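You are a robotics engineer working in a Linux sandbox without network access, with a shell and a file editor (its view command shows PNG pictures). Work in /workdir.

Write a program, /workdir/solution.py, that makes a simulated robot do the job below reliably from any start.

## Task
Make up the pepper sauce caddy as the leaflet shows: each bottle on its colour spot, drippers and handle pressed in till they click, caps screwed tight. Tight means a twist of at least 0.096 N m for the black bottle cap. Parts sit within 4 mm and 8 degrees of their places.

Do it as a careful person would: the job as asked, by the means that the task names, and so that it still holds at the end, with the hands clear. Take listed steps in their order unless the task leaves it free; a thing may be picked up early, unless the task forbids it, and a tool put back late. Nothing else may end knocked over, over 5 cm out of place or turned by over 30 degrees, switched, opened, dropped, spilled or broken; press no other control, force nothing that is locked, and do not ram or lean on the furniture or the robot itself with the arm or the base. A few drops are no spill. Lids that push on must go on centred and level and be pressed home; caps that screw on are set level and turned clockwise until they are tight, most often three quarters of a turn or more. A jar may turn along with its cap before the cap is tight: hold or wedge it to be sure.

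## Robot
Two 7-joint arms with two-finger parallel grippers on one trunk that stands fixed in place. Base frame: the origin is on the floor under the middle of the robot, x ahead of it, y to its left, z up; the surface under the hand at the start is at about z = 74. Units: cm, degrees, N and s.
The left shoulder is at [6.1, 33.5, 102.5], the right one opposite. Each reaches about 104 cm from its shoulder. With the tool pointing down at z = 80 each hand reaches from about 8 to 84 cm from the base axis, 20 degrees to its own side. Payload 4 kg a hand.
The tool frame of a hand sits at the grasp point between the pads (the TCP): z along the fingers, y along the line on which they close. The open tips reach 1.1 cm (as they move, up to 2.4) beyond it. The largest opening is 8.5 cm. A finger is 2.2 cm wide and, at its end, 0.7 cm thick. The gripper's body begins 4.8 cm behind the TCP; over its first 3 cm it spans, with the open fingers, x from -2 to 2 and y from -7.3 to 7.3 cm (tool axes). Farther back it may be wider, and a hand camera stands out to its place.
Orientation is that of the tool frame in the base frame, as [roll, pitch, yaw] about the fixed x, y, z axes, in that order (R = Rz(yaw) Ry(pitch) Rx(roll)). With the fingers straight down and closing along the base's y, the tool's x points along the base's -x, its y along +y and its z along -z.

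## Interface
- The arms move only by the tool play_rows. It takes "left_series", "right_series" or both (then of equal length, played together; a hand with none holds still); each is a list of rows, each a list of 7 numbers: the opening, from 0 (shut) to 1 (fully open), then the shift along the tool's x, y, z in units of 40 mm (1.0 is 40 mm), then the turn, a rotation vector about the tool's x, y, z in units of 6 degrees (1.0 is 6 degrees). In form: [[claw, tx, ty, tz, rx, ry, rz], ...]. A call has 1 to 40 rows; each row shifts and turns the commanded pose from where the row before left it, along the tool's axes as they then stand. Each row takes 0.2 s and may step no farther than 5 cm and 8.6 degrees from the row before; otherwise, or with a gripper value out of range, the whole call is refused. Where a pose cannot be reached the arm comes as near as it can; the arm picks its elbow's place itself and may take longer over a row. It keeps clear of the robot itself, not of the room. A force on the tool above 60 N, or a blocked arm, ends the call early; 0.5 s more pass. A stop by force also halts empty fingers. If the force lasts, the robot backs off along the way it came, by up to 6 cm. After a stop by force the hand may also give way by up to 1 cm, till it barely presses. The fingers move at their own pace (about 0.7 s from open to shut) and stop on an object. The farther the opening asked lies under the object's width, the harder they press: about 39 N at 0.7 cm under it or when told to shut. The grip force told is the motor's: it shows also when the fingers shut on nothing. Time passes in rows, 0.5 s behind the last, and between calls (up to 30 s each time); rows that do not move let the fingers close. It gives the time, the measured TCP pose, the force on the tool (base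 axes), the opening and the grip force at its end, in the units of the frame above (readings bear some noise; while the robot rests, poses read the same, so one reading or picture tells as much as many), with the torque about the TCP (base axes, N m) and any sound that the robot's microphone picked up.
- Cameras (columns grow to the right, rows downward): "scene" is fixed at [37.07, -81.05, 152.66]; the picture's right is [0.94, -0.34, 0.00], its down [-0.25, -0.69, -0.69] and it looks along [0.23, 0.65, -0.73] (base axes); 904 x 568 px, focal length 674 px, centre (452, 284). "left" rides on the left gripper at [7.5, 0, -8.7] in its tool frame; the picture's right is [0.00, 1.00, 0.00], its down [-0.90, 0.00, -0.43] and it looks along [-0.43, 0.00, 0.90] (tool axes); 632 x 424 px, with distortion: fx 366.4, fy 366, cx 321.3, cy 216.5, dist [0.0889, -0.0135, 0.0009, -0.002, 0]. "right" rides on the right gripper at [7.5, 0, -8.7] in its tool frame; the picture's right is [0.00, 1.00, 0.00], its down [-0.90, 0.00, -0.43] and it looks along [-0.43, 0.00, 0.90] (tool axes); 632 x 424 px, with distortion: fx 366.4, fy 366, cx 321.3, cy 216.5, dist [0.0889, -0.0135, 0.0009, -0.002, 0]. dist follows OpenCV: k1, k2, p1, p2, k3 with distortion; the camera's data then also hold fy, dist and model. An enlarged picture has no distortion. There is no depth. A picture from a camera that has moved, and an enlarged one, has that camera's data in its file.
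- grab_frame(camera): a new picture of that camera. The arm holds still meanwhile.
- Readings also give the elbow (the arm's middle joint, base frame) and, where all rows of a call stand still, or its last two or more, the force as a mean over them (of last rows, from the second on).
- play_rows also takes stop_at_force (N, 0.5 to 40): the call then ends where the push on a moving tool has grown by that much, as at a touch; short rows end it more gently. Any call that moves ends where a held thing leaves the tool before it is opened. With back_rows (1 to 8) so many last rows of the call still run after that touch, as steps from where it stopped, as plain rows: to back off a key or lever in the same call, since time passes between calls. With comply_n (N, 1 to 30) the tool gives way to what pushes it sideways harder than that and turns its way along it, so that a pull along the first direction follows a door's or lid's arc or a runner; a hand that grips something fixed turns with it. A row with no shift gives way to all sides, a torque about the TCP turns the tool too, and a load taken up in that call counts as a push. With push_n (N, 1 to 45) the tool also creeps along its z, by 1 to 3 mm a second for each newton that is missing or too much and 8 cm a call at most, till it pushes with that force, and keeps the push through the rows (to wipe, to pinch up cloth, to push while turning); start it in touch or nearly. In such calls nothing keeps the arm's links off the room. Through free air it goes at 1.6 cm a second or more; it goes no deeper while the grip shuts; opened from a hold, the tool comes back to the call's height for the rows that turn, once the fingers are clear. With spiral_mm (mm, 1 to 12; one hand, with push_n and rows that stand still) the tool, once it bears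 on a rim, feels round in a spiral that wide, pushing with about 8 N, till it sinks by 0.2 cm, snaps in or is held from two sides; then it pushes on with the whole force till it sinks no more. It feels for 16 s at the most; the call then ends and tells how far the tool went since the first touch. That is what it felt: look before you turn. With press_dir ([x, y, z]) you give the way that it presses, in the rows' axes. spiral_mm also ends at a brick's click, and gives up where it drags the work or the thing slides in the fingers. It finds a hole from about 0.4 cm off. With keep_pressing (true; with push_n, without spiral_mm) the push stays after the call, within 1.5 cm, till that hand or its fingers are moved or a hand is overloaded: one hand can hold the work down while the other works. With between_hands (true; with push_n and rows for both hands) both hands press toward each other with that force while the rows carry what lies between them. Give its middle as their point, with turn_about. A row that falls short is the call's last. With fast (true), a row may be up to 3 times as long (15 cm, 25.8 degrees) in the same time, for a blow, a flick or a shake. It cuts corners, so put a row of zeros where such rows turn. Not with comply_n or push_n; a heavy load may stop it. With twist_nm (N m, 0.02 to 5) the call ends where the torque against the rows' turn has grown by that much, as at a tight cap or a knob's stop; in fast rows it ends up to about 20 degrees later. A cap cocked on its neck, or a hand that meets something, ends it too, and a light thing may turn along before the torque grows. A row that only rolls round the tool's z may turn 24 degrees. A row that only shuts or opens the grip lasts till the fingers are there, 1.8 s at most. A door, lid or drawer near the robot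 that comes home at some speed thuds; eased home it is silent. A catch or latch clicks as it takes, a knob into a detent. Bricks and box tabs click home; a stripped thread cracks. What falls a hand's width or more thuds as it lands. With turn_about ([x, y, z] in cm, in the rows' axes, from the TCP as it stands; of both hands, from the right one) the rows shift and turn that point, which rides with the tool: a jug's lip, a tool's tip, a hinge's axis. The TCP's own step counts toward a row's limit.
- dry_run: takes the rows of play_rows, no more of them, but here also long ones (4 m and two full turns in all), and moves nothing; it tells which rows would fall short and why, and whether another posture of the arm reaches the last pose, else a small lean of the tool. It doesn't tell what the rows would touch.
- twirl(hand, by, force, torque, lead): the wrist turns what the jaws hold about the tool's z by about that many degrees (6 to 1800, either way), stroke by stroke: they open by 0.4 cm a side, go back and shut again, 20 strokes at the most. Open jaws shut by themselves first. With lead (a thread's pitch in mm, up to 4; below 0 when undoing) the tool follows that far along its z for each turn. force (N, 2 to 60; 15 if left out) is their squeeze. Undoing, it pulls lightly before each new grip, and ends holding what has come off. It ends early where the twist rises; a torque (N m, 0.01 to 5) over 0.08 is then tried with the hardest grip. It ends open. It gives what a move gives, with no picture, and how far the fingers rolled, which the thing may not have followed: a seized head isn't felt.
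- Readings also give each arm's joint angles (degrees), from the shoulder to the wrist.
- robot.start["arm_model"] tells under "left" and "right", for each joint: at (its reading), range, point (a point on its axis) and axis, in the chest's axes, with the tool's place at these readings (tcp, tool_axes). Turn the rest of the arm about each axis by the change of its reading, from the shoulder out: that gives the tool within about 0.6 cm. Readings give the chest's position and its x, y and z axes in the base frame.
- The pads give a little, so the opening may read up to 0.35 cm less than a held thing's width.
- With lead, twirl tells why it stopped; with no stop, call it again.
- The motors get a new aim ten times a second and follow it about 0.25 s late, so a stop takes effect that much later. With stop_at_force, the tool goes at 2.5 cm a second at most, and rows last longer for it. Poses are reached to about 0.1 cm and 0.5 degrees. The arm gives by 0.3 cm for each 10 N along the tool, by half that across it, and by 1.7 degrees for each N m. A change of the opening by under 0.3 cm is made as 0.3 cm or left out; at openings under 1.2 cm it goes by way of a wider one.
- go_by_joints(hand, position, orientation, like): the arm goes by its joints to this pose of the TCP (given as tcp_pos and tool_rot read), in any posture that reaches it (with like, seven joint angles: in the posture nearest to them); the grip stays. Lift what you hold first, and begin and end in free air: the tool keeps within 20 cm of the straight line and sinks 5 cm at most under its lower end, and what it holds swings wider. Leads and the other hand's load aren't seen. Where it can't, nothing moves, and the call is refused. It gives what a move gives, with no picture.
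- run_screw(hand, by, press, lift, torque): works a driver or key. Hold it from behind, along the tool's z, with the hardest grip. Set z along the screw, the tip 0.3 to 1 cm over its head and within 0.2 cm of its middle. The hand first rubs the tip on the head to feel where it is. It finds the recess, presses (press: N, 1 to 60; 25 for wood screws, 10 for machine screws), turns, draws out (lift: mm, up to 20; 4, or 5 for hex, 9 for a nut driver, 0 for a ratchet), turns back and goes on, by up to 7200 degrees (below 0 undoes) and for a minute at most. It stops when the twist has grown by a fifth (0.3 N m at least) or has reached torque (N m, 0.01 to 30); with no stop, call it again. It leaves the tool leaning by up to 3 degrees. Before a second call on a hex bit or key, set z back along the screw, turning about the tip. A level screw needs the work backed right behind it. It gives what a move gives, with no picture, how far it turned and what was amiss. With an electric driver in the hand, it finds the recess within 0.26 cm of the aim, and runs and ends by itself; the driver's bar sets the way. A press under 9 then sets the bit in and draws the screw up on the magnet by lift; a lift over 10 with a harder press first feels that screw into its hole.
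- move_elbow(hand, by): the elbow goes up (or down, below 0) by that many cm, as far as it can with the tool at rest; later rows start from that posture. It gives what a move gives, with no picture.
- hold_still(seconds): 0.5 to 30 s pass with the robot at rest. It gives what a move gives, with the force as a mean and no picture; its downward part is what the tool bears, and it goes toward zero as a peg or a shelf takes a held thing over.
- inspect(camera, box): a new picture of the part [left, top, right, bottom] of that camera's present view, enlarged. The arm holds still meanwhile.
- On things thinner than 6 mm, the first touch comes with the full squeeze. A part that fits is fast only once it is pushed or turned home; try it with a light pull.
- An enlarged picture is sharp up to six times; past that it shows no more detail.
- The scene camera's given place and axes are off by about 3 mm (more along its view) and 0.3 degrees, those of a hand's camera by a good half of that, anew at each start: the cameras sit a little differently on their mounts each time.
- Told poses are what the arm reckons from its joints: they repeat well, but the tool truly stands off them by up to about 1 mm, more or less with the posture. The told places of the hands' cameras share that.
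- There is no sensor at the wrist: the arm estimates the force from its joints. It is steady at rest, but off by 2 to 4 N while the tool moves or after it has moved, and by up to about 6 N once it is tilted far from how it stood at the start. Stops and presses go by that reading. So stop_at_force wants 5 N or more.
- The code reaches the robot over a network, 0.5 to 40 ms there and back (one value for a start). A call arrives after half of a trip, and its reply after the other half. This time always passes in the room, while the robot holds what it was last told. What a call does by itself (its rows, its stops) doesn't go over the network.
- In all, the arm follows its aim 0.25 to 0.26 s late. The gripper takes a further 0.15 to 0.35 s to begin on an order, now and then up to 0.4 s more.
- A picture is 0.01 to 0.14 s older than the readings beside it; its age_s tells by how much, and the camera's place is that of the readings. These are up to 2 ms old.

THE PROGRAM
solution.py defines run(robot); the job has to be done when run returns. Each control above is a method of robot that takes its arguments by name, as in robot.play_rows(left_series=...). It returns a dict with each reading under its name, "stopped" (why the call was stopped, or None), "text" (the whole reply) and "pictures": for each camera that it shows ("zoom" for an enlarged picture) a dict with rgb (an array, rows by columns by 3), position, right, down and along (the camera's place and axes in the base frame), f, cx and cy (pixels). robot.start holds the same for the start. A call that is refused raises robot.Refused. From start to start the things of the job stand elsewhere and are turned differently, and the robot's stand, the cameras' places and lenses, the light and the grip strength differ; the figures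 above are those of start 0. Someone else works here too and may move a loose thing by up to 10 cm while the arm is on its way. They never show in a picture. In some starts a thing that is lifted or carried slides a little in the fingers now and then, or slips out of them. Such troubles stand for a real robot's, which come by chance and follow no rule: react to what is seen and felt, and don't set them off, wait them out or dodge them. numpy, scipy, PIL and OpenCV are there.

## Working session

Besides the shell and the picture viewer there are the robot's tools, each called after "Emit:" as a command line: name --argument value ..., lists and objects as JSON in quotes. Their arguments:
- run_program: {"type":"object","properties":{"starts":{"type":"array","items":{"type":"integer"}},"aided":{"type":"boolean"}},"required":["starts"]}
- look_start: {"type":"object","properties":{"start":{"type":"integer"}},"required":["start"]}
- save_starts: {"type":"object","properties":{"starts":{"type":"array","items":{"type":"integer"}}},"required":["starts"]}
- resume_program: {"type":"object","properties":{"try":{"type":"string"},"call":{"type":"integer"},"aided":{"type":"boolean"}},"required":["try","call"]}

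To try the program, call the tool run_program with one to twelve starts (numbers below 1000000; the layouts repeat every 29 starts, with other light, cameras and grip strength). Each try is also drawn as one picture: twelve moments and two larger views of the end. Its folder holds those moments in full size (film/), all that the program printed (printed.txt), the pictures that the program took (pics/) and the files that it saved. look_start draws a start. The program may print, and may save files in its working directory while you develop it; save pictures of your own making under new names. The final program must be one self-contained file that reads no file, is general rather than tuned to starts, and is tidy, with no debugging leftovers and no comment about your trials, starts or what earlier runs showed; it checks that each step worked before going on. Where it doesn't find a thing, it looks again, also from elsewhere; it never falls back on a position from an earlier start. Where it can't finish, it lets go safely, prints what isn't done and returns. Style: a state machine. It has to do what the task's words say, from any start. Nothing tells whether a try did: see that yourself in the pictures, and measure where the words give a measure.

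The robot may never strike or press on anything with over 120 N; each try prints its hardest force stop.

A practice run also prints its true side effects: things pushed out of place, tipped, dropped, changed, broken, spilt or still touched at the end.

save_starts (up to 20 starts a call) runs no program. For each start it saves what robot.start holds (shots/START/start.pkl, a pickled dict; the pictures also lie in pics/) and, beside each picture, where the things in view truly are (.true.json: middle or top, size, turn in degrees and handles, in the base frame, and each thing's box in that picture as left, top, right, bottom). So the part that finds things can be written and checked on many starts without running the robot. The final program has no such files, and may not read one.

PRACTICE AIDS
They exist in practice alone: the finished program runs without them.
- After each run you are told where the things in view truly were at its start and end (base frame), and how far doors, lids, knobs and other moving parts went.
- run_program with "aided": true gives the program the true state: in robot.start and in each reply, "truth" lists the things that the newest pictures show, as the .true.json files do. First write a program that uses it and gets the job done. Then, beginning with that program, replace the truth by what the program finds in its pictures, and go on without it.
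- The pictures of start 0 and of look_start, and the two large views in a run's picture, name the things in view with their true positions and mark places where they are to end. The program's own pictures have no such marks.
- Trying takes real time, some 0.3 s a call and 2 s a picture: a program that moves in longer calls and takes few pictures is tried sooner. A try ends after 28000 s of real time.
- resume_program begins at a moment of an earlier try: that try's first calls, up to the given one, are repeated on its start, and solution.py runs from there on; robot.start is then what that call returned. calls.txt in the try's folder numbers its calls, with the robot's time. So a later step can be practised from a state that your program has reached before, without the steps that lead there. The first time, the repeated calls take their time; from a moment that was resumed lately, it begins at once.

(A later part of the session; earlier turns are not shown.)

```bash
cd /workdir; ls; ls runs shots src exp; cat src/a_geom.py src/b_fit.py src/c_shapes.py
```

```text
exp
mont.py
pics
pm.py
runs
shots
solution.py
src
start0
stats.py
tmp
exp:
base.py
dims.py
e1.py
e2.py
e3.py
vis0.py

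runs:
002_start0
003_start0
004_start2
005_start2
005_start4

shots:
0
1
10
11
12
13
14
2
3
4
5
6
7
8
9

src:
a_geom.py
b_fit.py
c_shapes.py
import itertools

import cv2
import numpy as np
from scipy.spatial.transform import Rotation

# ----------------------------------------------------------------------------
# Frames (cm, degrees; poses are 4 x 4 matrices)
# ----------------------------------------------------------------------------

X, Y, Z = np.eye(3)


def frame(position=(0, 0, 0), rotation=np.eye(3)):
    pose = np.eye(4)
    pose[:3, :3], pose[:3, 3] = rotation, position
    return pose


def shift(x=0.0, y=0.0, z=0.0):
    return frame((x, y, z))


def turn(x=0.0, y=0.0, z=0.0):
    """The turn by a rotation vector given in degrees."""
    return frame(rotation=cv2.Rodrigues(np.radians([x, y, z], dtype=float))[0])


def nudge(six):
    return shift(*six[:3]) @ turn(*six[3:])


def inverse(pose):
    return frame(-pose[:3, :3].T @ pose[:3, 3], pose[:3, :3].T)


def apply(pose, points):
    return np.asarray(points, float) @ pose[:3, :3].T + pose[:3, 3]


def rotation_vector(pose):
    return Rotation.from_matrix(pose[:3, :3]).as_rotvec(degrees=True)


def heading(pose):
    return float(np.degrees(np.arctan2(pose[1, 0], pose[0, 0])))


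def lean(pose):
    """The angle between a frame's z axis and the vertical."""
    return float(np.degrees(np.arccos(min(1.0, abs(pose[2, 2])))))


def wrap(angle, period=360.0):
    return (angle + period / 2) % period - period / 2


def norm(vectors):
    return np.linalg.norm(vectors, axis=-1)


def unit(vectors):
    return vectors / np.maximum(norm(vectors), 1e-9)[..., None]


def apart(a, b):
    """The level distance between two poses."""
    return float(norm(a[:2, 3] - b[:2, 3]))


def mirrored(*values):
    return itertools.product(*[(-v, v) for v in values])


# ----------------------------------------------------------------------------
# Shapes, pictures, and the fit of a shape's edges to pictures
# ----------------------------------------------------------------------------

class Shape:
    """A rigid thing: the edges that show in a picture and the solids that hide them."""

    def __init__(self, spacing):
        self.spacing = spacing
        self.points, self.tangents = np.zeros((0, 3)), np.zeros((0, 3))
        self.rods, self.boxes, self.drums = [], [], []

    def _add(self, points, tangents):
        self.points = np.vstack([self.points, points])
        self.tangents = np.vstack([self.tangents, np.broadcast_to(tangents, points.shape)])

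    def _along(self, a, b):
        count = max(1, int(norm(b - a) / self.spacing))
        return a + np.outer((np.arange(count) + 1) / (count + 1), b - a)

    def line(self, *corners):
        corners = np.array(corners, float)
        for a, b in zip(corners, corners[1:]):
            self._add(self._along(a, b), unit(b - a))

    def ring(self, centre, radius, u=X, v=Y):
        count = max(12, int(2 * np.pi * radius / self.spacing))
        angles = np.linspace(0, 2 * np.pi, count, endpoint=False)[:, None]
        self._add(centre + radius * (np.cos(angles) * u + np.sin(angles) * v),
                  np.cos(angles) * v - np.sin(angles) * u)

    def rod(self, a, b, radius):
        """The two outlines of a cylinder, which depend on where it is seen from."""
        a, b = np.array(a, float), np.array(b, float)
        self.rods.append((self._along(a, b), unit(b - a), radius))

    def box(self, a, b):
        self.boxes.append((np.minimum(a, b), np.maximum(a, b)))

    def block(self, a, b):
        """A box whose top shows its four edges."""
        self.box(a, b)
        self.line((a[0], a[1], b[2]), (b[0], a[1], b[2]), b, (a[0], b[1], b[2]), (a[0], a[1], b[2]))

    def drum(self, radius, bottom, top):
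        self.drums.append((radius, bottom, top))

    def edges(self, eye):
        points, tangents = [self.points], [self.tangents]
        for axis_points, axis, radius in self.rods:
            across = eye - axis_points[0]
            across -= axis * (across @ axis)
            cosine = min(0.99, radius / max(norm(across), 1e-6))
            for side in (-1, 1):
                sideways = side * np.sqrt(1 - cosine ** 2) * np.cross(axis, unit(across))
                points.append(axis_points + radius * (cosine * unit(across) + sideways))
                tangents.append(np.broadcast_to(axis, axis_points.shape))
        return np.vstack(points), np.vstack(tangents)

    def hides(self, points, eye, grow=-0.02):
        """Which of the points the solids hide from the eye (all in the shape's frame)."""
        ray = eye - points
        ray = np.where(np.abs(ray) < 1e-9, 1e-9, ray)
        hidden = np.zeros(len(points), bool)
        for low, high in self.boxes:
            a, b = (low - grow - points) / ray, (high + grow - points) / ray
            enter, leave = np.minimum(a, b).max(1), np.maximum(a, b).min(1)
            hidden |= np.maximum(enter, 0) < np.minimum(leave, 1)
        for radius, bottom, top in self.drums:
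            a, b = (bottom - grow - points[:, 2]) / ray[:, 2], (top + grow - points[:, 2]) / ray[:, 2]
            enter, leave = np.maximum(np.minimum(a, b), 0), np.minimum(np.maximum(a, b), 1)
            nearest = -(points[:, :2] * ray[:, :2]).sum(1) / (ray[:, :2] ** 2).sum(1)
            nearest = np.minimum(np.maximum(nearest, enter), leave)
            hidden |= (enter < leave) & (norm(points[:, :2] + nearest[:, None] * ray[:, :2]) < radius + grow)
        return hidden

    def distance(self, points):
        """How far each point is from the nearest solid (below zero inside it)."""
        beyond = [np.abs(points - (low + high) / 2) - (high - low) / 2 for low, high in self.boxes]
        beyond += [np.stack([norm(points[..., :2]) - radius,
                             np.abs(points[..., 2] - (bottom + top) / 2) - (top - bottom) / 2], -1)
                   for radius, bottom, top in self.drums]
        return np.min([norm(np.maximum(b, 0)) + np.minimum(b.max(-1), 0) for b in beyond], 0)

    def corners(self):
        solids = self.boxes + [((-r, -r, bottom), (r, r, top)) for r, bottom, top in self.drums]
        return np.array([c for low, high in solids for c in itertools.product(*zip(low, high))], float)


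class View:
    """A picture with its camera's pose (x right, y down, z along) and what stands in the way."""

    def __init__(self, picture, mount=np.eye(4)):
        axes = np.array([picture[k] for k in ("right", "down", "along")], float).T
        self.told = frame(picture["position"], Rotation.from_matrix(axes).as_matrix())
        self.pose = self.told @ mount
        self.rgb = picture["rgb"].astype(np.float32)
        self.focal = np.array([picture["f"], picture.get("fy", picture["f"])], float)
        self.centre = np.array([picture["cx"], picture["cy"]], float) - 0.5
        self.distortion = picture.get("dist")
        self.size = np.array(self.rgb.shape[1::-1])
        self.blockers = []

    @property
    def eye(self):
        return self.pose[:3, 3]

    def project(self, points):
        local = (points - self.eye) @ self.pose[:3, :3]
        xy = np.clip(local[..., :2] / np.maximum(local[..., 2:], 1e-3), -1.6, 1.6)
        if self.distortion is not None:
            k1, k2, p1, p2, k3 = self.distortion
            x, y, r2 = xy[..., 0], xy[..., 1], np.minimum((xy ** 2).sum(-1), 2.0)
            gain = 1 + r2 * (k1 + r2 * (k2 + r2 * k3))
            xy = np.stack([x * gain + 2 * p1 * x * y + p2 * (r2 + 2 * x * x),
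                           y * gain + p1 * (r2 + 2 * y * y) + 2 * p2 * x * y], -1)
        return xy * self.focal + self.centre

    def scale(self, point):
        """Pixels per cm at a point."""
        return self.focal[0] / max(1.0, (point - self.eye) @ self.pose[:3, 2])

    def inside(self, pixels, margin=2):
        return ((pixels >= margin) & (pixels < self.size - 1 - margin)).all(-1)

    def sees(self, points, margin=2):
        seen = self.inside(self.project(points), margin)
        for shape, pose, grow in self.blockers:
            back = inverse(pose)
            seen &= ~shape.hides(apply(back, points), apply(back, self.eye), grow)
        return seen

    def sample(self, pixels, image=None):
        flat = pixels.reshape(len(pixels), -1, 2).astype(np.float32)
        image = self.rgb if image is None else image
        values = cv2.remap(image, flat, None, cv2.INTER_LINEAR, borderMode=cv2.BORDER_REPLICATE)
        return values.reshape(pixels.shape[:-1] + image.shape[2:])


class EdgeProbe:
    """How strong an edge is at each distance across a shape's expected edges in one picture."""

    STEPS = 24

    def __init__(self, view, shape, pose, span):
        eye = apply(inverse(pose), view.eye)
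        local, tangents = shape.edges(eye)
        points = apply(pose, local)
        pixels = view.project(points)
        scale = view.scale(points.mean(0))
        along = (view.project(points + 0.01 * tangents @ pose[:3, :3].T) - pixels) / (0.01 * scale)
        keep = view.sees(points, 5) & ~shape.hides(local, eye) & (norm(along) > 0.2)
        self.view, self.local, self.pixels, self.keep = view, local[keep], pixels[keep], keep
        self.count = int(keep.sum())
        self.step = max(0.5, span * scale / self.STEPS)
        self.pixel = 1 / scale
        along = unit(along[keep])
        self.normal = along[:, ::-1] * [1, -1]
        if not self.count:
            return
        across = np.arange(-self.STEPS - 6, self.STEPS + 7) * self.step
        width = np.linspace(-1, 1, 7) * min(5.0, 0.25 * shape.spacing * scale)
        grid = (self.pixels[:, None, None] + across[:, None, None] * self.normal[:, None, None]
                + width[:, None] * along[:, None, None])
        profile = view.sample(grid).mean(2)
        profile = cv2.GaussianBlur(profile, (9, 1), max(0.8, 1.0 / self.step))
        slope = norm(profile[:, 2:] - profile[:, :-2]) / (2 * min(self.step, 1.0))
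        slope = slope[:, 4:-4] * 120 / (60 + profile[:, 5:-5].mean(2))
        left, middle, right = slope[:, :-2], slope[:, 1:-1], slope[:, 2:]
        is_peak = (middle >= left) & (middle > right)
        between = 0.5 * (left - right) / np.minimum(left + right - 2 * middle, -1e-6)
        self.places = (np.arange(-self.STEPS, self.STEPS + 1) + between * is_peak) * self.step * self.pixel
        self.strength = is_peak * middle ** 2 / (middle ** 2 + 5.0 ** 2)

    def offsets(self, pose):
        """How far (cm) the edges of the shape in this pose lie across from the probed ones."""
        return ((self.view.project(apply(pose, self.local)) - self.pixels) * self.normal).sum(1) * self.pixel


def fit_edges(views, shape, pose_of, spread, tolerance=0.03, start=None):
    """Fits pose_of(numbers) to the pictures; spread is the doubt about each number.

    Gives the numbers, the share of the edges that the pictures bear out, and the numbers' doubt."""
    spread = np.array(spread, float)
    numbers = np.zeros(len(spread)) if start is None else np.array(start, float)
    trials = np.random.default_rng(0).normal(size=(1500, len(spread)))
    support, doubt = 0.0, spread
    for stage, span in enumerate((None, 6 * tolerance, 4 * tolerance)):
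        pose = pose_of(numbers)
        moved = [pose_of(numbers + step) for step in np.diag(spread * 0.01)]
        if span is None:
            corners = shape.edges(10 * Z)[0]
            reach = np.sqrt(sum(norm(apply(m, corners) - apply(pose, corners)).mean() ** 2 for m in moved))
            span = max(8 * tolerance, 200 * reach)
        probes = [p for p in (EdgeProbe(v, shape, pose, span) for v in views) if p.count]
        if sum(p.count for p in probes) < 8:
            return numbers, 0.0, spread
        slopes = np.vstack([np.stack([p.offsets(m) * 100 for m in moved], 1) for p in probes])
        places, strength = np.vstack([p.places for p in probes]), np.vstack([p.strength for p in probes])
        sharp = np.concatenate([np.full(p.count, max(tolerance, 0.9 * p.pixel)) for p in probes])
        prior, change = numbers / spread, np.zeros(len(spread))
        if stage == 0:
            cell = np.concatenate([np.full(p.count, p.step * p.pixel) for p in probes])
            rows = np.arange(len(cell))
            for size, blur in ((1.0, 3.0), (0.4, 1.8), (0.15, 1.2)):
                field = np.pad(cv2.GaussianBlur(strength, (13, 1), blur), ((0, 0), (1, 1)))
                guesses = change + size * trials * (np.arange(len(trials)) > 0)[:, None]
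                columns = np.rint(guesses @ slopes.T / cell).astype(int) + EdgeProbe.STEPS + 1
                score = field[rows, np.clip(columns, 0, field.shape[1] - 1)].mean(1)
                change = guesses[np.argmax(score * np.exp(-0.01 * norm(prior + guesses) ** 2))]
        for widen in (2.5, 2.0, 1.5, 1.2, 1.0, 1.0):
            misses = places - (slopes @ change)[:, None]
            pull = strength * np.exp(-0.5 * (misses / (widen * sharp[:, None])) ** 2)
            best = np.arange(len(pull)), pull.argmax(1)
            weight = pull[best] / (1.5 * sharp) ** 2
            normal = slopes.T @ (slopes * weight[:, None]) + np.eye(len(spread))
            change = change + np.linalg.solve(normal, slopes.T @ (weight * misses[best]) - prior - change)
        numbers = numbers + change * spread
        support, doubt = float(pull[best].mean()), np.sqrt(np.diag(np.linalg.inv(normal))) * spread
    return numbers, support, doubt


# ----------------------------------------------------------------------------
# The kit's parts (each with its origin in the middle of its foot) and the hand
# ----------------------------------------------------------------------------

FLOOR, RIM = 0.8, 5.2                       # heights in the caddy
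CELL = 2.7                                  # a colour spot lies this far from both dividers
SOCKET, SOCKET_TOP = 7.4, 3.4
PLATE_HEIGHT = 4.4
RACK_FLOOR, RACK_PITCH = 0.4, 4.5
COLLAR, MOUTH = 9.5, 11.2                   # heights on a bottle
PLUG, FLANGE_TOP, NOZZLE_TOP = 0.8, 1.6, 2.0
CAP_HEIGHT = 3.2
BAR = 15.0                                  # height of the handle's bar over its feet


def caddy_shape():
    shape = Shape(0.4)
    inner, groove = 4.955, 0.465
    for signs in mirrored(1, 1):
        m = np.array([*signs, 1])
        shape.line(*m * [(6.0, 0, RIM), (6.0, groove, RIM), (inner, groove, RIM), (inner, inner, RIM),
                         (groove, inner, RIM), (groove, 5.45, RIM), (0, 5.45, RIM)])
        shape.line(*m * [(0, 5.95, RIM), (6.4, 5.95, RIM), (6.4, 0, RIM)])
        shape.line(*m * [(6.4, 5.95, FLOOR), (8.6, 5.95, FLOOR), (8.6, 1.6, FLOOR)])
        shape.line(*m * [(6.4, 1.6, SOCKET_TOP), (8.6, 1.6, SOCKET_TOP), (8.6, 0, SOCKET_TOP)])
        shape.line(*m * [(inner, groove, RIM), (inner, groove, FLOOR), (inner, inner, FLOOR),
                         (groove, inner, FLOOR), (groove, inner, RIM)])
        for on_floor, on_wall in ((1.617, 1.27), (1.17, 0.87)):
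            shape.ring(m * (CELL, CELL, FLOOR + 0.02), on_floor)
            shape.ring(m * (CELL, 5.98, 3.05), on_wall, X, Z)
        shape.box(m * (inner, groove, 0), m * (6.4, 5.95, RIM))
        shape.box(m * (groove, inner, 0), m * (6.4, 5.95, RIM))
    for side in (-1, 1):
        shape.box((side * 6.0, -5.95, 0), (side * 6.4, 5.95, RIM))
        shape.box((-6.4, side * 5.45, 0), (6.4, side * 5.95, RIM))
        shape.box((side * 6.4, -1.6, 0), (side * 8.6, 1.6, SOCKET_TOP))
        shape.ring((side * SOCKET, 0, SOCKET_TOP), 0.567)
    shape.box((-8.6, -5.95, 0), (8.6, 5.95, FLOOR))
    return shape


def divider_shape(half, slot_on_top):
    shape = Shape(0.2)
    thick, top, slot = 0.405, PLATE_HEIGHT, 0.465
    for signs in mirrored(1, 1):
        m = np.array([*signs, 1])
        inner = 0.6 if slot_on_top else 0.0
        shape.line(*m * [(inner, thick, top), (half, thick, top), (half, thick, 0), (0.6, thick, 0)])
    for side in (-1, 1):
        across = [(half, top), (half, 0)] + [(0.6, top)] * slot_on_top
        for x, z in across:
            shape.line((side * x, -thick, z), (side * x, thick, z))
            shape.line((side * x, -0.7 * thick, z), (side * x, 0.7 * thick, z))
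        shape.box((side * slot, -thick, 0), (side * half, thick, top))
    low = 0 if slot_on_top else top / 2
    shape.box((-half, -thick, low), (half, thick, low + top / 2))
    return shape


def rack_shape():
    shape = Shape(0.5)
    shape.block((-9.5, -6, 0), (9.5, 6, RACK_FLOOR))
    shape.block((-9.5, 3, 0), (9.5, 6, 2.4))
    for side in (-1, 1):
        shape.ring((side * SOCKET, RACK_PITCH, 2.4), 0.6)
        for middle in (-RACK_PITCH, 0):
            shape.block((-7, middle + side * 0.5, 0), (7, middle + side * 1.1, 1.6))
    return shape


def handle_shape():
    shape = Shape(0.35)
    for side in (-1, 1):
        x = side * SOCKET
        shape.rod((x, 0, 0.2), (x, 0, BAR - 0.9), 0.49)
        shape.ring((side * 8.1, 0, BAR), 0.9, Y, Z)
        shape.box((x - 0.34, -0.34, 0), (x + 0.34, 0.34, BAR))
    shape.rod((-8.1, 0, BAR), (8.1, 0, BAR), 0.9)
    shape.box((-8.1, -0.63, BAR - 0.63), (8.1, 0.63, BAR + 0.63))
    return shape


def bottle_shape():
    shape = Shape(0.2)
    for quarter in range(4):
        side = turn(z=90 * quarter)
        shape.line(*apply(side, [(2.115, -1.52, 2.95), (2.115, 1.52, 2.95), (2.115, 1.52, 5.85),
                                 (2.115, -1.52, 5.85), (2.115, -1.52, 2.95)]))
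        shape.rod(*apply(side, [(1.62, 1.62, 0.8), (1.62, 1.62, 7.0)]), 0.46)
    for radius in (0.7, 1.1):
        shape.ring((0, 0, MOUTH), radius)
        shape.rod((0, 0, COLLAR + 0.1), (0, 0, MOUTH), radius)
    shape.ring((0, 0, COLLAR), 1.346)
    shape.box((-2.1, -1.6, 0), (2.1, 1.6, 7.3))
    shape.box((-1.6, -2.1, 0), (1.6, 2.1, 7.3))
    shape.drum(1.7, 0, 8.3)
    return shape


def dripper_shape():
    shape = Shape(0.12)
    for height, radius in ((PLUG, 1.058), (FLANGE_TOP, 1.058), (FLANGE_TOP, 0.5), (NOZZLE_TOP, 0.305),
                           (NOZZLE_TOP, 0.127), (0.12, 0.645)):
        shape.ring((0, 0, height), radius)
    shape.rod((0, 0, PLUG), (0, 0, FLANGE_TOP), 1.058)
    shape.drum(1.058, PLUG, FLANGE_TOP)
    shape.drum(0.645, 0.12, PLUG)
    shape.drum(0.3, 0, NOZZLE_TOP)
    return shape


def cap_shape():
    shape = Shape(0.15)
    for height, radius in ((0, 1.49), (CAP_HEIGHT - 0.11, 1.467), (CAP_HEIGHT, 1.371)):
        shape.ring((0, 0, height), radius)
    shape.rod((0, 0, 0), (0, 0, 2.8), 1.497)
    shape.drum(1.46, 0, CAP_HEIGHT - 0.12)
    return shape


def finger_tip(width):
    """How far the fingertips reach beyond the TCP at this opening."""
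    return np.sqrt(5.75 ** 2 - (width / 2 - 0.55) ** 2) - 3.3


def fingers_shape(width):
    """The fingers as the hand's camera sees them, in the tool's frame."""
    shape = Shape(0.15)
    pad, tip = width / 2 + 0.02, finger_tip(width)
    for side in (-1, 1):
        m = np.array([1, side, 1])
        for back in (0.155, 0.67):
            shape.line(*m * [(1.1, pad + back, tip - 3.74), (1.1, pad + back, tip - 0.3)])
        shape.line(*m * [(1.1, pad + 0.155, tip - 3.74), (1.1, pad + 0.67, tip - 3.74)])
        shape.line(*m * [(0.87, pad + 0.1, tip), (0.87, pad + 0.65, tip)])
        shape.line(*m * [(-1.08, pad, tip - 0.6), (-1.08, pad, tip - 3.2)])
        shape.line(*m * [(0.7, pad, tip), (-0.7, pad, tip)])
    return shape


def fingers_cover(width):
    """What the fingers hide from the hand's camera."""
    shape = Shape(1.0)
    pad, tip = width / 2, finger_tip(width)
    for side in (-1, 1):
        m = np.array([1, side, 1])
        shape.box(m * (-1.1, pad, tip - 3.8), m * (1.1, pad + 0.7, tip))
        shape.box(m * (-0.8, pad + 0.6, tip - 4.0), m * (0.8, pad + 1.5, tip - 0.8))
        shape.box(m * (-2.0, pad + 0.15, -8.0), m * (2.0, 7.5, tip - 3.6))
    return shape


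def hand_balls(width):
    """The hand as balls (x, y, z, radius) in the tool's frame."""
    pad, tip = width / 2, finger_tip(width)
    swing = np.arctan2(4.4, 3.7) - np.arccos((pad - 0.55) / 5.75)
    knuckle = np.array([3.06 + 3.17 * np.cos(swing + 0.12), -8.35 - 3.17 * np.sin(swing + 0.12)])
    links = [((pad + 0.38, tip - 0.38), (pad + 0.38, tip - 3.4), 0.72, 0.4),
             ((pad + 0.9, tip - 1.5), (pad + 2.2, tip - 4.8), 0.4, 0.6),
             ((pad + 2.57, tip - 5.1), knuckle, 0.7, 0.65),
             ((pad + 0.77, tip - 4.45), (1.32, -7.75), 1.35, 0.6),
             (knuckle, (3.06, -8.35), 0.9, 0.7)]
    balls = [(side_x * x, side_y * y, z, radius) for a, b, x, radius in links
             for y, z in np.linspace(a, b, 4) for side_x, side_y in mirrored(1, 1)]
    balls += [(0, y, -8.4, 2.2) for y in (-2, 0, 2)] + [(0, 0, z, 3.9) for z in range(-12, -33, -4)]
    balls += [(8.2, 0, -10.2, 3.0), (5, 0, -11.5, 1.5), (-4.5, 0, -11.5, 2.9)]
    balls += [(6, y, -17, 2.2) for y in (-3, 0, 3)]
    return np.array(balls)
```

```bash
cd /workdir; cat exp/base.py; cat exp/dims.py; cat mont.py pm.py; cat shots/0/pics/000_scene.true.json | head -c 5000
```

```text
import numpy as np, pickle, time
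from scipy.spatial.transform import Rotation as Rot
def rpy(r): return Rot.from_euler('xyz',r,degrees=True).as_matrix()
def down(yaw,tx=0,ty=0):
    return Rot.from_euler('z',yaw,degrees=True).as_matrix()@np.diag([-1.,1,-1])@Rot.from_euler('xy',[tx,ty],degrees=True).as_matrix()
class Bot:
    def __init__(s,robot):
        s.r=robot; s.last=robot.start; s.op={h:robot.start[h+'_gripper_width']/8.5 for h in('left','right')}; s.n=0
        s.op={h:min(1,v) for h,v in s.op.items()}
    def pose(s,h): return np.array(s.last[h+'_tcp_pos']),rpy(s.last[h+'_tool_rot'])
    def rows(s,h,p,R,step=4.5,ang=8,op=None):
        p0,R0=s.pose(h); rv=Rot.from_matrix(R0.T@R).as_rotvec(); d=np.array(p,float)-p0
        n=max(1,int(np.ceil(max(np.linalg.norm(d)/step,np.degrees(np.linalg.norm(rv))/ang))))
        if op is not None: s.op[h]=op
        out=[]
        for i in range(n):
            Ri=R0@Rot.from_rotvec(rv*i/n).as_matrix()
            out.append([s.op[h]]+list(Ri.T@d/n/4)+list(np.degrees(rv)/n/6))
        return [[float(x) for x in r] for r in out]
    def play(s,h,rows,**k):
        s.last=s.r.play_rows(**{h+'_series':rows},**k); return s.last
    def move(s,h,p,R,step=4.5,ang=8,op=None,**k):
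        t=time.time()
        r=s.play(h,s.rows(h,p,R,step,ang,op),**k)
        p1,R1=s.pose(h)
        print(h,'to',np.round(p,2),'err',np.round(p1-p,2),round(np.degrees(Rot.from_matrix(R1.T@R).magnitude()),2),'J',r[h+'_joint angles'],'F',r[h+'_ft_force'],r['stopped'],list(r['pictures']),'t',r['clock'],round(time.time()-t,1))
        return r
    def grip(s,h,w):
        s.op[h]=w/8.5; r=s.play(h,[[s.op[h],0,0,0,0,0,0]]); print('grip',w,r[h+'_gripper_width'],r[h+'_grasp_force']); return r
    def save(s,name,pic,h=None):
        d=dict(pic); 
        if h: d['tcp']=s.pose(h)
        pickle.dump(d,open(name+'.pkl','wb'))
    def shot(s,h,name):
        r=s.r.grab_frame(camera=h); s.save(name,r['pictures'][h],h if h!='scene' else None); return r['pictures'][h]
    def zoom(s,h,name,box):
        r=s.r.inspect(camera=h,box=[int(b) for b in box]); s.save(name,r['pictures']['zoom'],h if h!='scene' else None); return r['pictures']['zoom']
    def look(s,h,target,dist,yaw,elev):
        "camera axis passes through target, elev degrees below the horizontal"
        R=down(yaw,0,-(64.6-elev))
        along=R@np.array([-.43,0,.903]); cam=np.array(target)-dist*along
        return s.move(h,cam-R@np.array([7.5,0,-8.7]),R)
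"offline: fit dimensions + pose + camera mount together"
import pickle
from scipy.optimize import least_squares
def load(f): return pickle.load(open(f,'rb'))
def draw(view,items,scale=1):
    im=np.ascontiguousarray(view.rgb.astype(np.uint8))
    if scale!=1: im=cv2.resize(im,None,fx=scale,fy=scale,interpolation=cv2.INTER_CUBIC)
    for shape,pose in items:
        eye=apply(inverse(pose),view.eye); l,_=shape.edges(eye); P=apply(pose,l)
        k=view.sees(P)&~shape.hides(l,eye)
        for u in (view.project(P[k])+.5)*scale-.5: cv2.circle(im,(int(u[0]*16),int(u[1]*16)),12,(255,0,255),-1,cv2.LINE_AA,4)
    return im
class FixedShape(Shape):
    "same number of samples whatever the dimensions"
    counts=[]; k=0
    def _along(s,a,b):
        C=FixedShape.counts
        if FixedShape.k>=len(C): C.append(max(1,int(norm(b-a)/s.spacing)))
        n=C[FixedShape.k]; FixedShape.k+=1
        return a+np.outer((np.arange(n)+1)/(n+1),b-a)
    def ring(s,centre,radius,u=X,v=Y):
        an=np.linspace(0,2*np.pi,36,endpoint=False)[:,None]
        s._add(centre+radius*(np.cos(an)*u+np.sin(an)*v),np.cos(an)*v-np.sin(an)*u)
def dimfit(views,build,dims,free,pose_fn,spans=(.3,.2,.12,.08,.08),mount=True,tol=.03,perview=0.0,sig={}):
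    "build(d,cls)->shape ; pose_fn(d,i)->pose ; mount params m0..m5"
    d=dict(dims); FixedShape.counts=[]
    free=list(free)
    if mount:
        for i in range(6): d.setdefault(f'm{i}',0.); free.append(f'm{i}'); sig={**sig,f'm{i}':.25}
    if perview:
        for j in range(len(views)):
            for i in range(3): d.setdefault(f'v{j}_{i}',0.); free.append(f'v{j}_{i}'); sig={**sig,f'v{j}_{i}':perview}
    d0=dict(d)
    def mk(d): FixedShape.k=0; return build(d,FixedShape)
    def setv(d):
        for j,v in enumerate(views):
            if 'm0' in d: v.pose=shift(*[d.get(f'v{j}_{i}',0) for i in range(3)])@v.told@nudge([d[f'm{i}'] for i in range(6)])
    for span in spans:
        setv(d); sh=mk(d); obs=[]
        for j,v in enumerate(views):
            p=EdgeProbe(v,sh,pose_fn(d,j),max(span,.2))
            pull=p.strength*np.exp(-.5*(p.places/(span/2))**2); b=np.arange(p.count),pull.argmax(1)
            obs.append((p,p.places[b],np.sqrt(p.strength[b])*(pull[b]>.05)))
        def res(x):
            e=dict(d); e.update(zip(free,x)); setv(e); sh=mk(e); out=[]
            for j,(v,(p,pl,w)) in enumerate(zip(views,obs)):
                T=pose_fn(e,j); l=sh.edges(apply(inverse(T),v.eye))[0][p.keep]
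                out.append(w*(((v.project(apply(T,l))-p.pixels)*p.normal).sum(1)*p.pixel-pl)/tol)
            return np.concatenate(out+[[(e[k]-(0 if k[0] in 'mv' and k[1].isdigit() else d0[k]))/sig.get(k,1.) for k in free]])
        r=least_squares(res,[d[k] for k in free],loss='cauchy',f_scale=.7,max_nfev=12,diff_step=None)
        d.update(zip(free,r.x)); 
    setv(d); rr=res(r.x); sd=np.sqrt(np.diag(np.linalg.pinv(r.jac.T@r.jac)))
    print('n',len(rr),'med',round(np.median(np.abs(rr[rr!=0]))*tol,4),' '.join(f'{k}={d[k]:.3f}({s:.3f})' for k,s in zip(free,sd) if not (k[0]=='v' and k[1].isdigit())))
    return d,mk(d)
import sys
from PIL import Image
def mont(files,out,cols=2,scale=1.0):
    ims=[Image.open(f).convert('RGB') if isinstance(f,str) else Image.fromarray(f) for f in files]
    w=int(max(i.width for i in ims)*scale);h=int(max(i.height for i in ims)*scale)
    rows=(len(ims)+cols-1)//cols
    M=Image.new('RGB',(w*cols,h*rows))
    for k,i in enumerate(ims):
        M.paste(i.resize((int(i.width*scale),int(i.height*scale)),Image.LANCZOS),((k%cols)*w,(k//cols)*h))
    M.save(out)
if __name__=='__main__':
    mont(sys.argv[4:],sys.argv[1],int(sys.argv[2]),float(sys.argv[3]))
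import sys,pickle
from mont import mont
d=sys.argv[1]
mont([pickle.load(open(f'{d}/{n}.pkl','rb'))['rgb'] for n in sys.argv[5:]],sys.argv[2],int(sys.argv[3]),float(sys.argv[4]))
{"time_s": 0.0, "things": [{"name": "gift caddy", "centre": [51.1, -21.5, 76.6], "size": [17.2, 11.9, 5.2], "yaw": -168.0, "tilt": 0, "foot_top_z": [74.0, 79.2], "box": [337, 287, 479, 408]}, {"name": "long pale divider", "centre": [73.3, 18.0, 76.6], "size": [11.8, 0.8, 4.4], "yaw": -86.0, "tilt": 0, "foot_top_z": [74.4, 78.8], "box": [444, 131, 473, 183]}, {"name": "short dark divider", "centre": [77.8, 18.3, 76.6], "size": [10.7, 0.8, 4.4], "yaw": -86.0, "tilt": 0, "foot_top_z": [74.4, 78.8], "box": [466, 127, 494, 175]}, {"name": "red sauce bottle", "centre": [52.6, 28.5, 79.6], "size": [4.2, 4.2, 11.2], "yaw": -19.0, "tilt": 0, "foot_top_z": [74.0, 85.2], "box": [324, 125, 350, 164]}, {"name": "yellow sauce bottle", "centre": [60.7, 28.6, 79.6], "size": [4.2, 4.2, 11.2], "yaw": 17.0, "tilt": 0, "foot_top_z": [74.0, 85.2]}, {"name": "green sauce bottle", "centre": [58.2, 16.8, 79.6], "size": [4.2, 4.2, 11.2], "yaw": -74.0, "tilt": 0, "foot_top_z": [74.0, 85.2]}, {"name": "brown sauce bottle", "centre": [63.6, -2.3, 79.6], "size": [4.2, 4.2, 11.2], "yaw": 6.0, "tilt": 0, "foot_top_z": [74.0, 85.2], "box": [429, 193, 461, 257]}, {"name": "white dripper", "centre": [79.2, -44.6, 75.0], "size": [2.1, 2.1, 2.0], "yaw": 40.0, "tilt": 0, "foot_top_z": [74.0, 76.0], "box": [652, 412, 669, 429]}, {"name": "black bottle cap", "centre": [74.2, -26.8, 75.6], "size": [3.0, 3.0, 3.2], "yaw": 90.0, "tilt": 0, "foot_top_z": [74.0, 77.2], "box": [556, 317, 578, 345]}, {"name": "white dripper", "centre": [65.8, -20.3, 75.0], "size": [2.1, 2.1, 2.0], "yaw": -119.0, "tilt": 0, "foot_top_z": [74.0, 76.0], "box":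 [491, 309, 505, 324]}, {"name": "black bottle cap", "centre": [58.2, -40.7, 75.6], "size": [3.0, 3.0, 3.2], "yaw": 31.0, "tilt": 0, "foot_top_z": [74.0, 77.2], "box": [492, 426, 516, 458]}, {"name": "white dripper", "centre": [76.8, -21.2, 75.0], "size": [2.1, 2.1, 2.0], "yaw": -129.0, "tilt": 0, "foot_top_z": [74.0, 76.0], "box": [559, 295, 573, 309]}, {"name": "black bottle cap", "centre": [58.8, -47.2, 75.6], "size": [3.0, 3.0, 3.2], "yaw": -39.0, "tilt": 0, "foot_top_z": [74.0, 77.2], "box": [516, 467, 542, 501]}, {"name": "white dripper", "centre": [59.1, -35.4, 75.0], "size": [2.1, 2.1, 2.0], "yaw": -75.0, "tilt": 0, "foot_top_z": [74.0, 76.0], "box": [487, 401, 502, 417]}, {"name": "black bottle cap", "centre": [71.0, -12.3, 75.6], "size": [3.0, 3.0, 3.2], "yaw": 70.0, "tilt": 0, "foot_top_z": [74.0, 77.2], "box": [500, 258, 519, 284]}, {"name": "caddy handle", "centre": [82.3, 18.6, 82.3], "size": [16.2, 1.8, 15.9], "yaw": -86.0, "tilt": 0, "foot_top_z": [74.4, 90.3], "box": [481, 61, 530, 170]}]}
```

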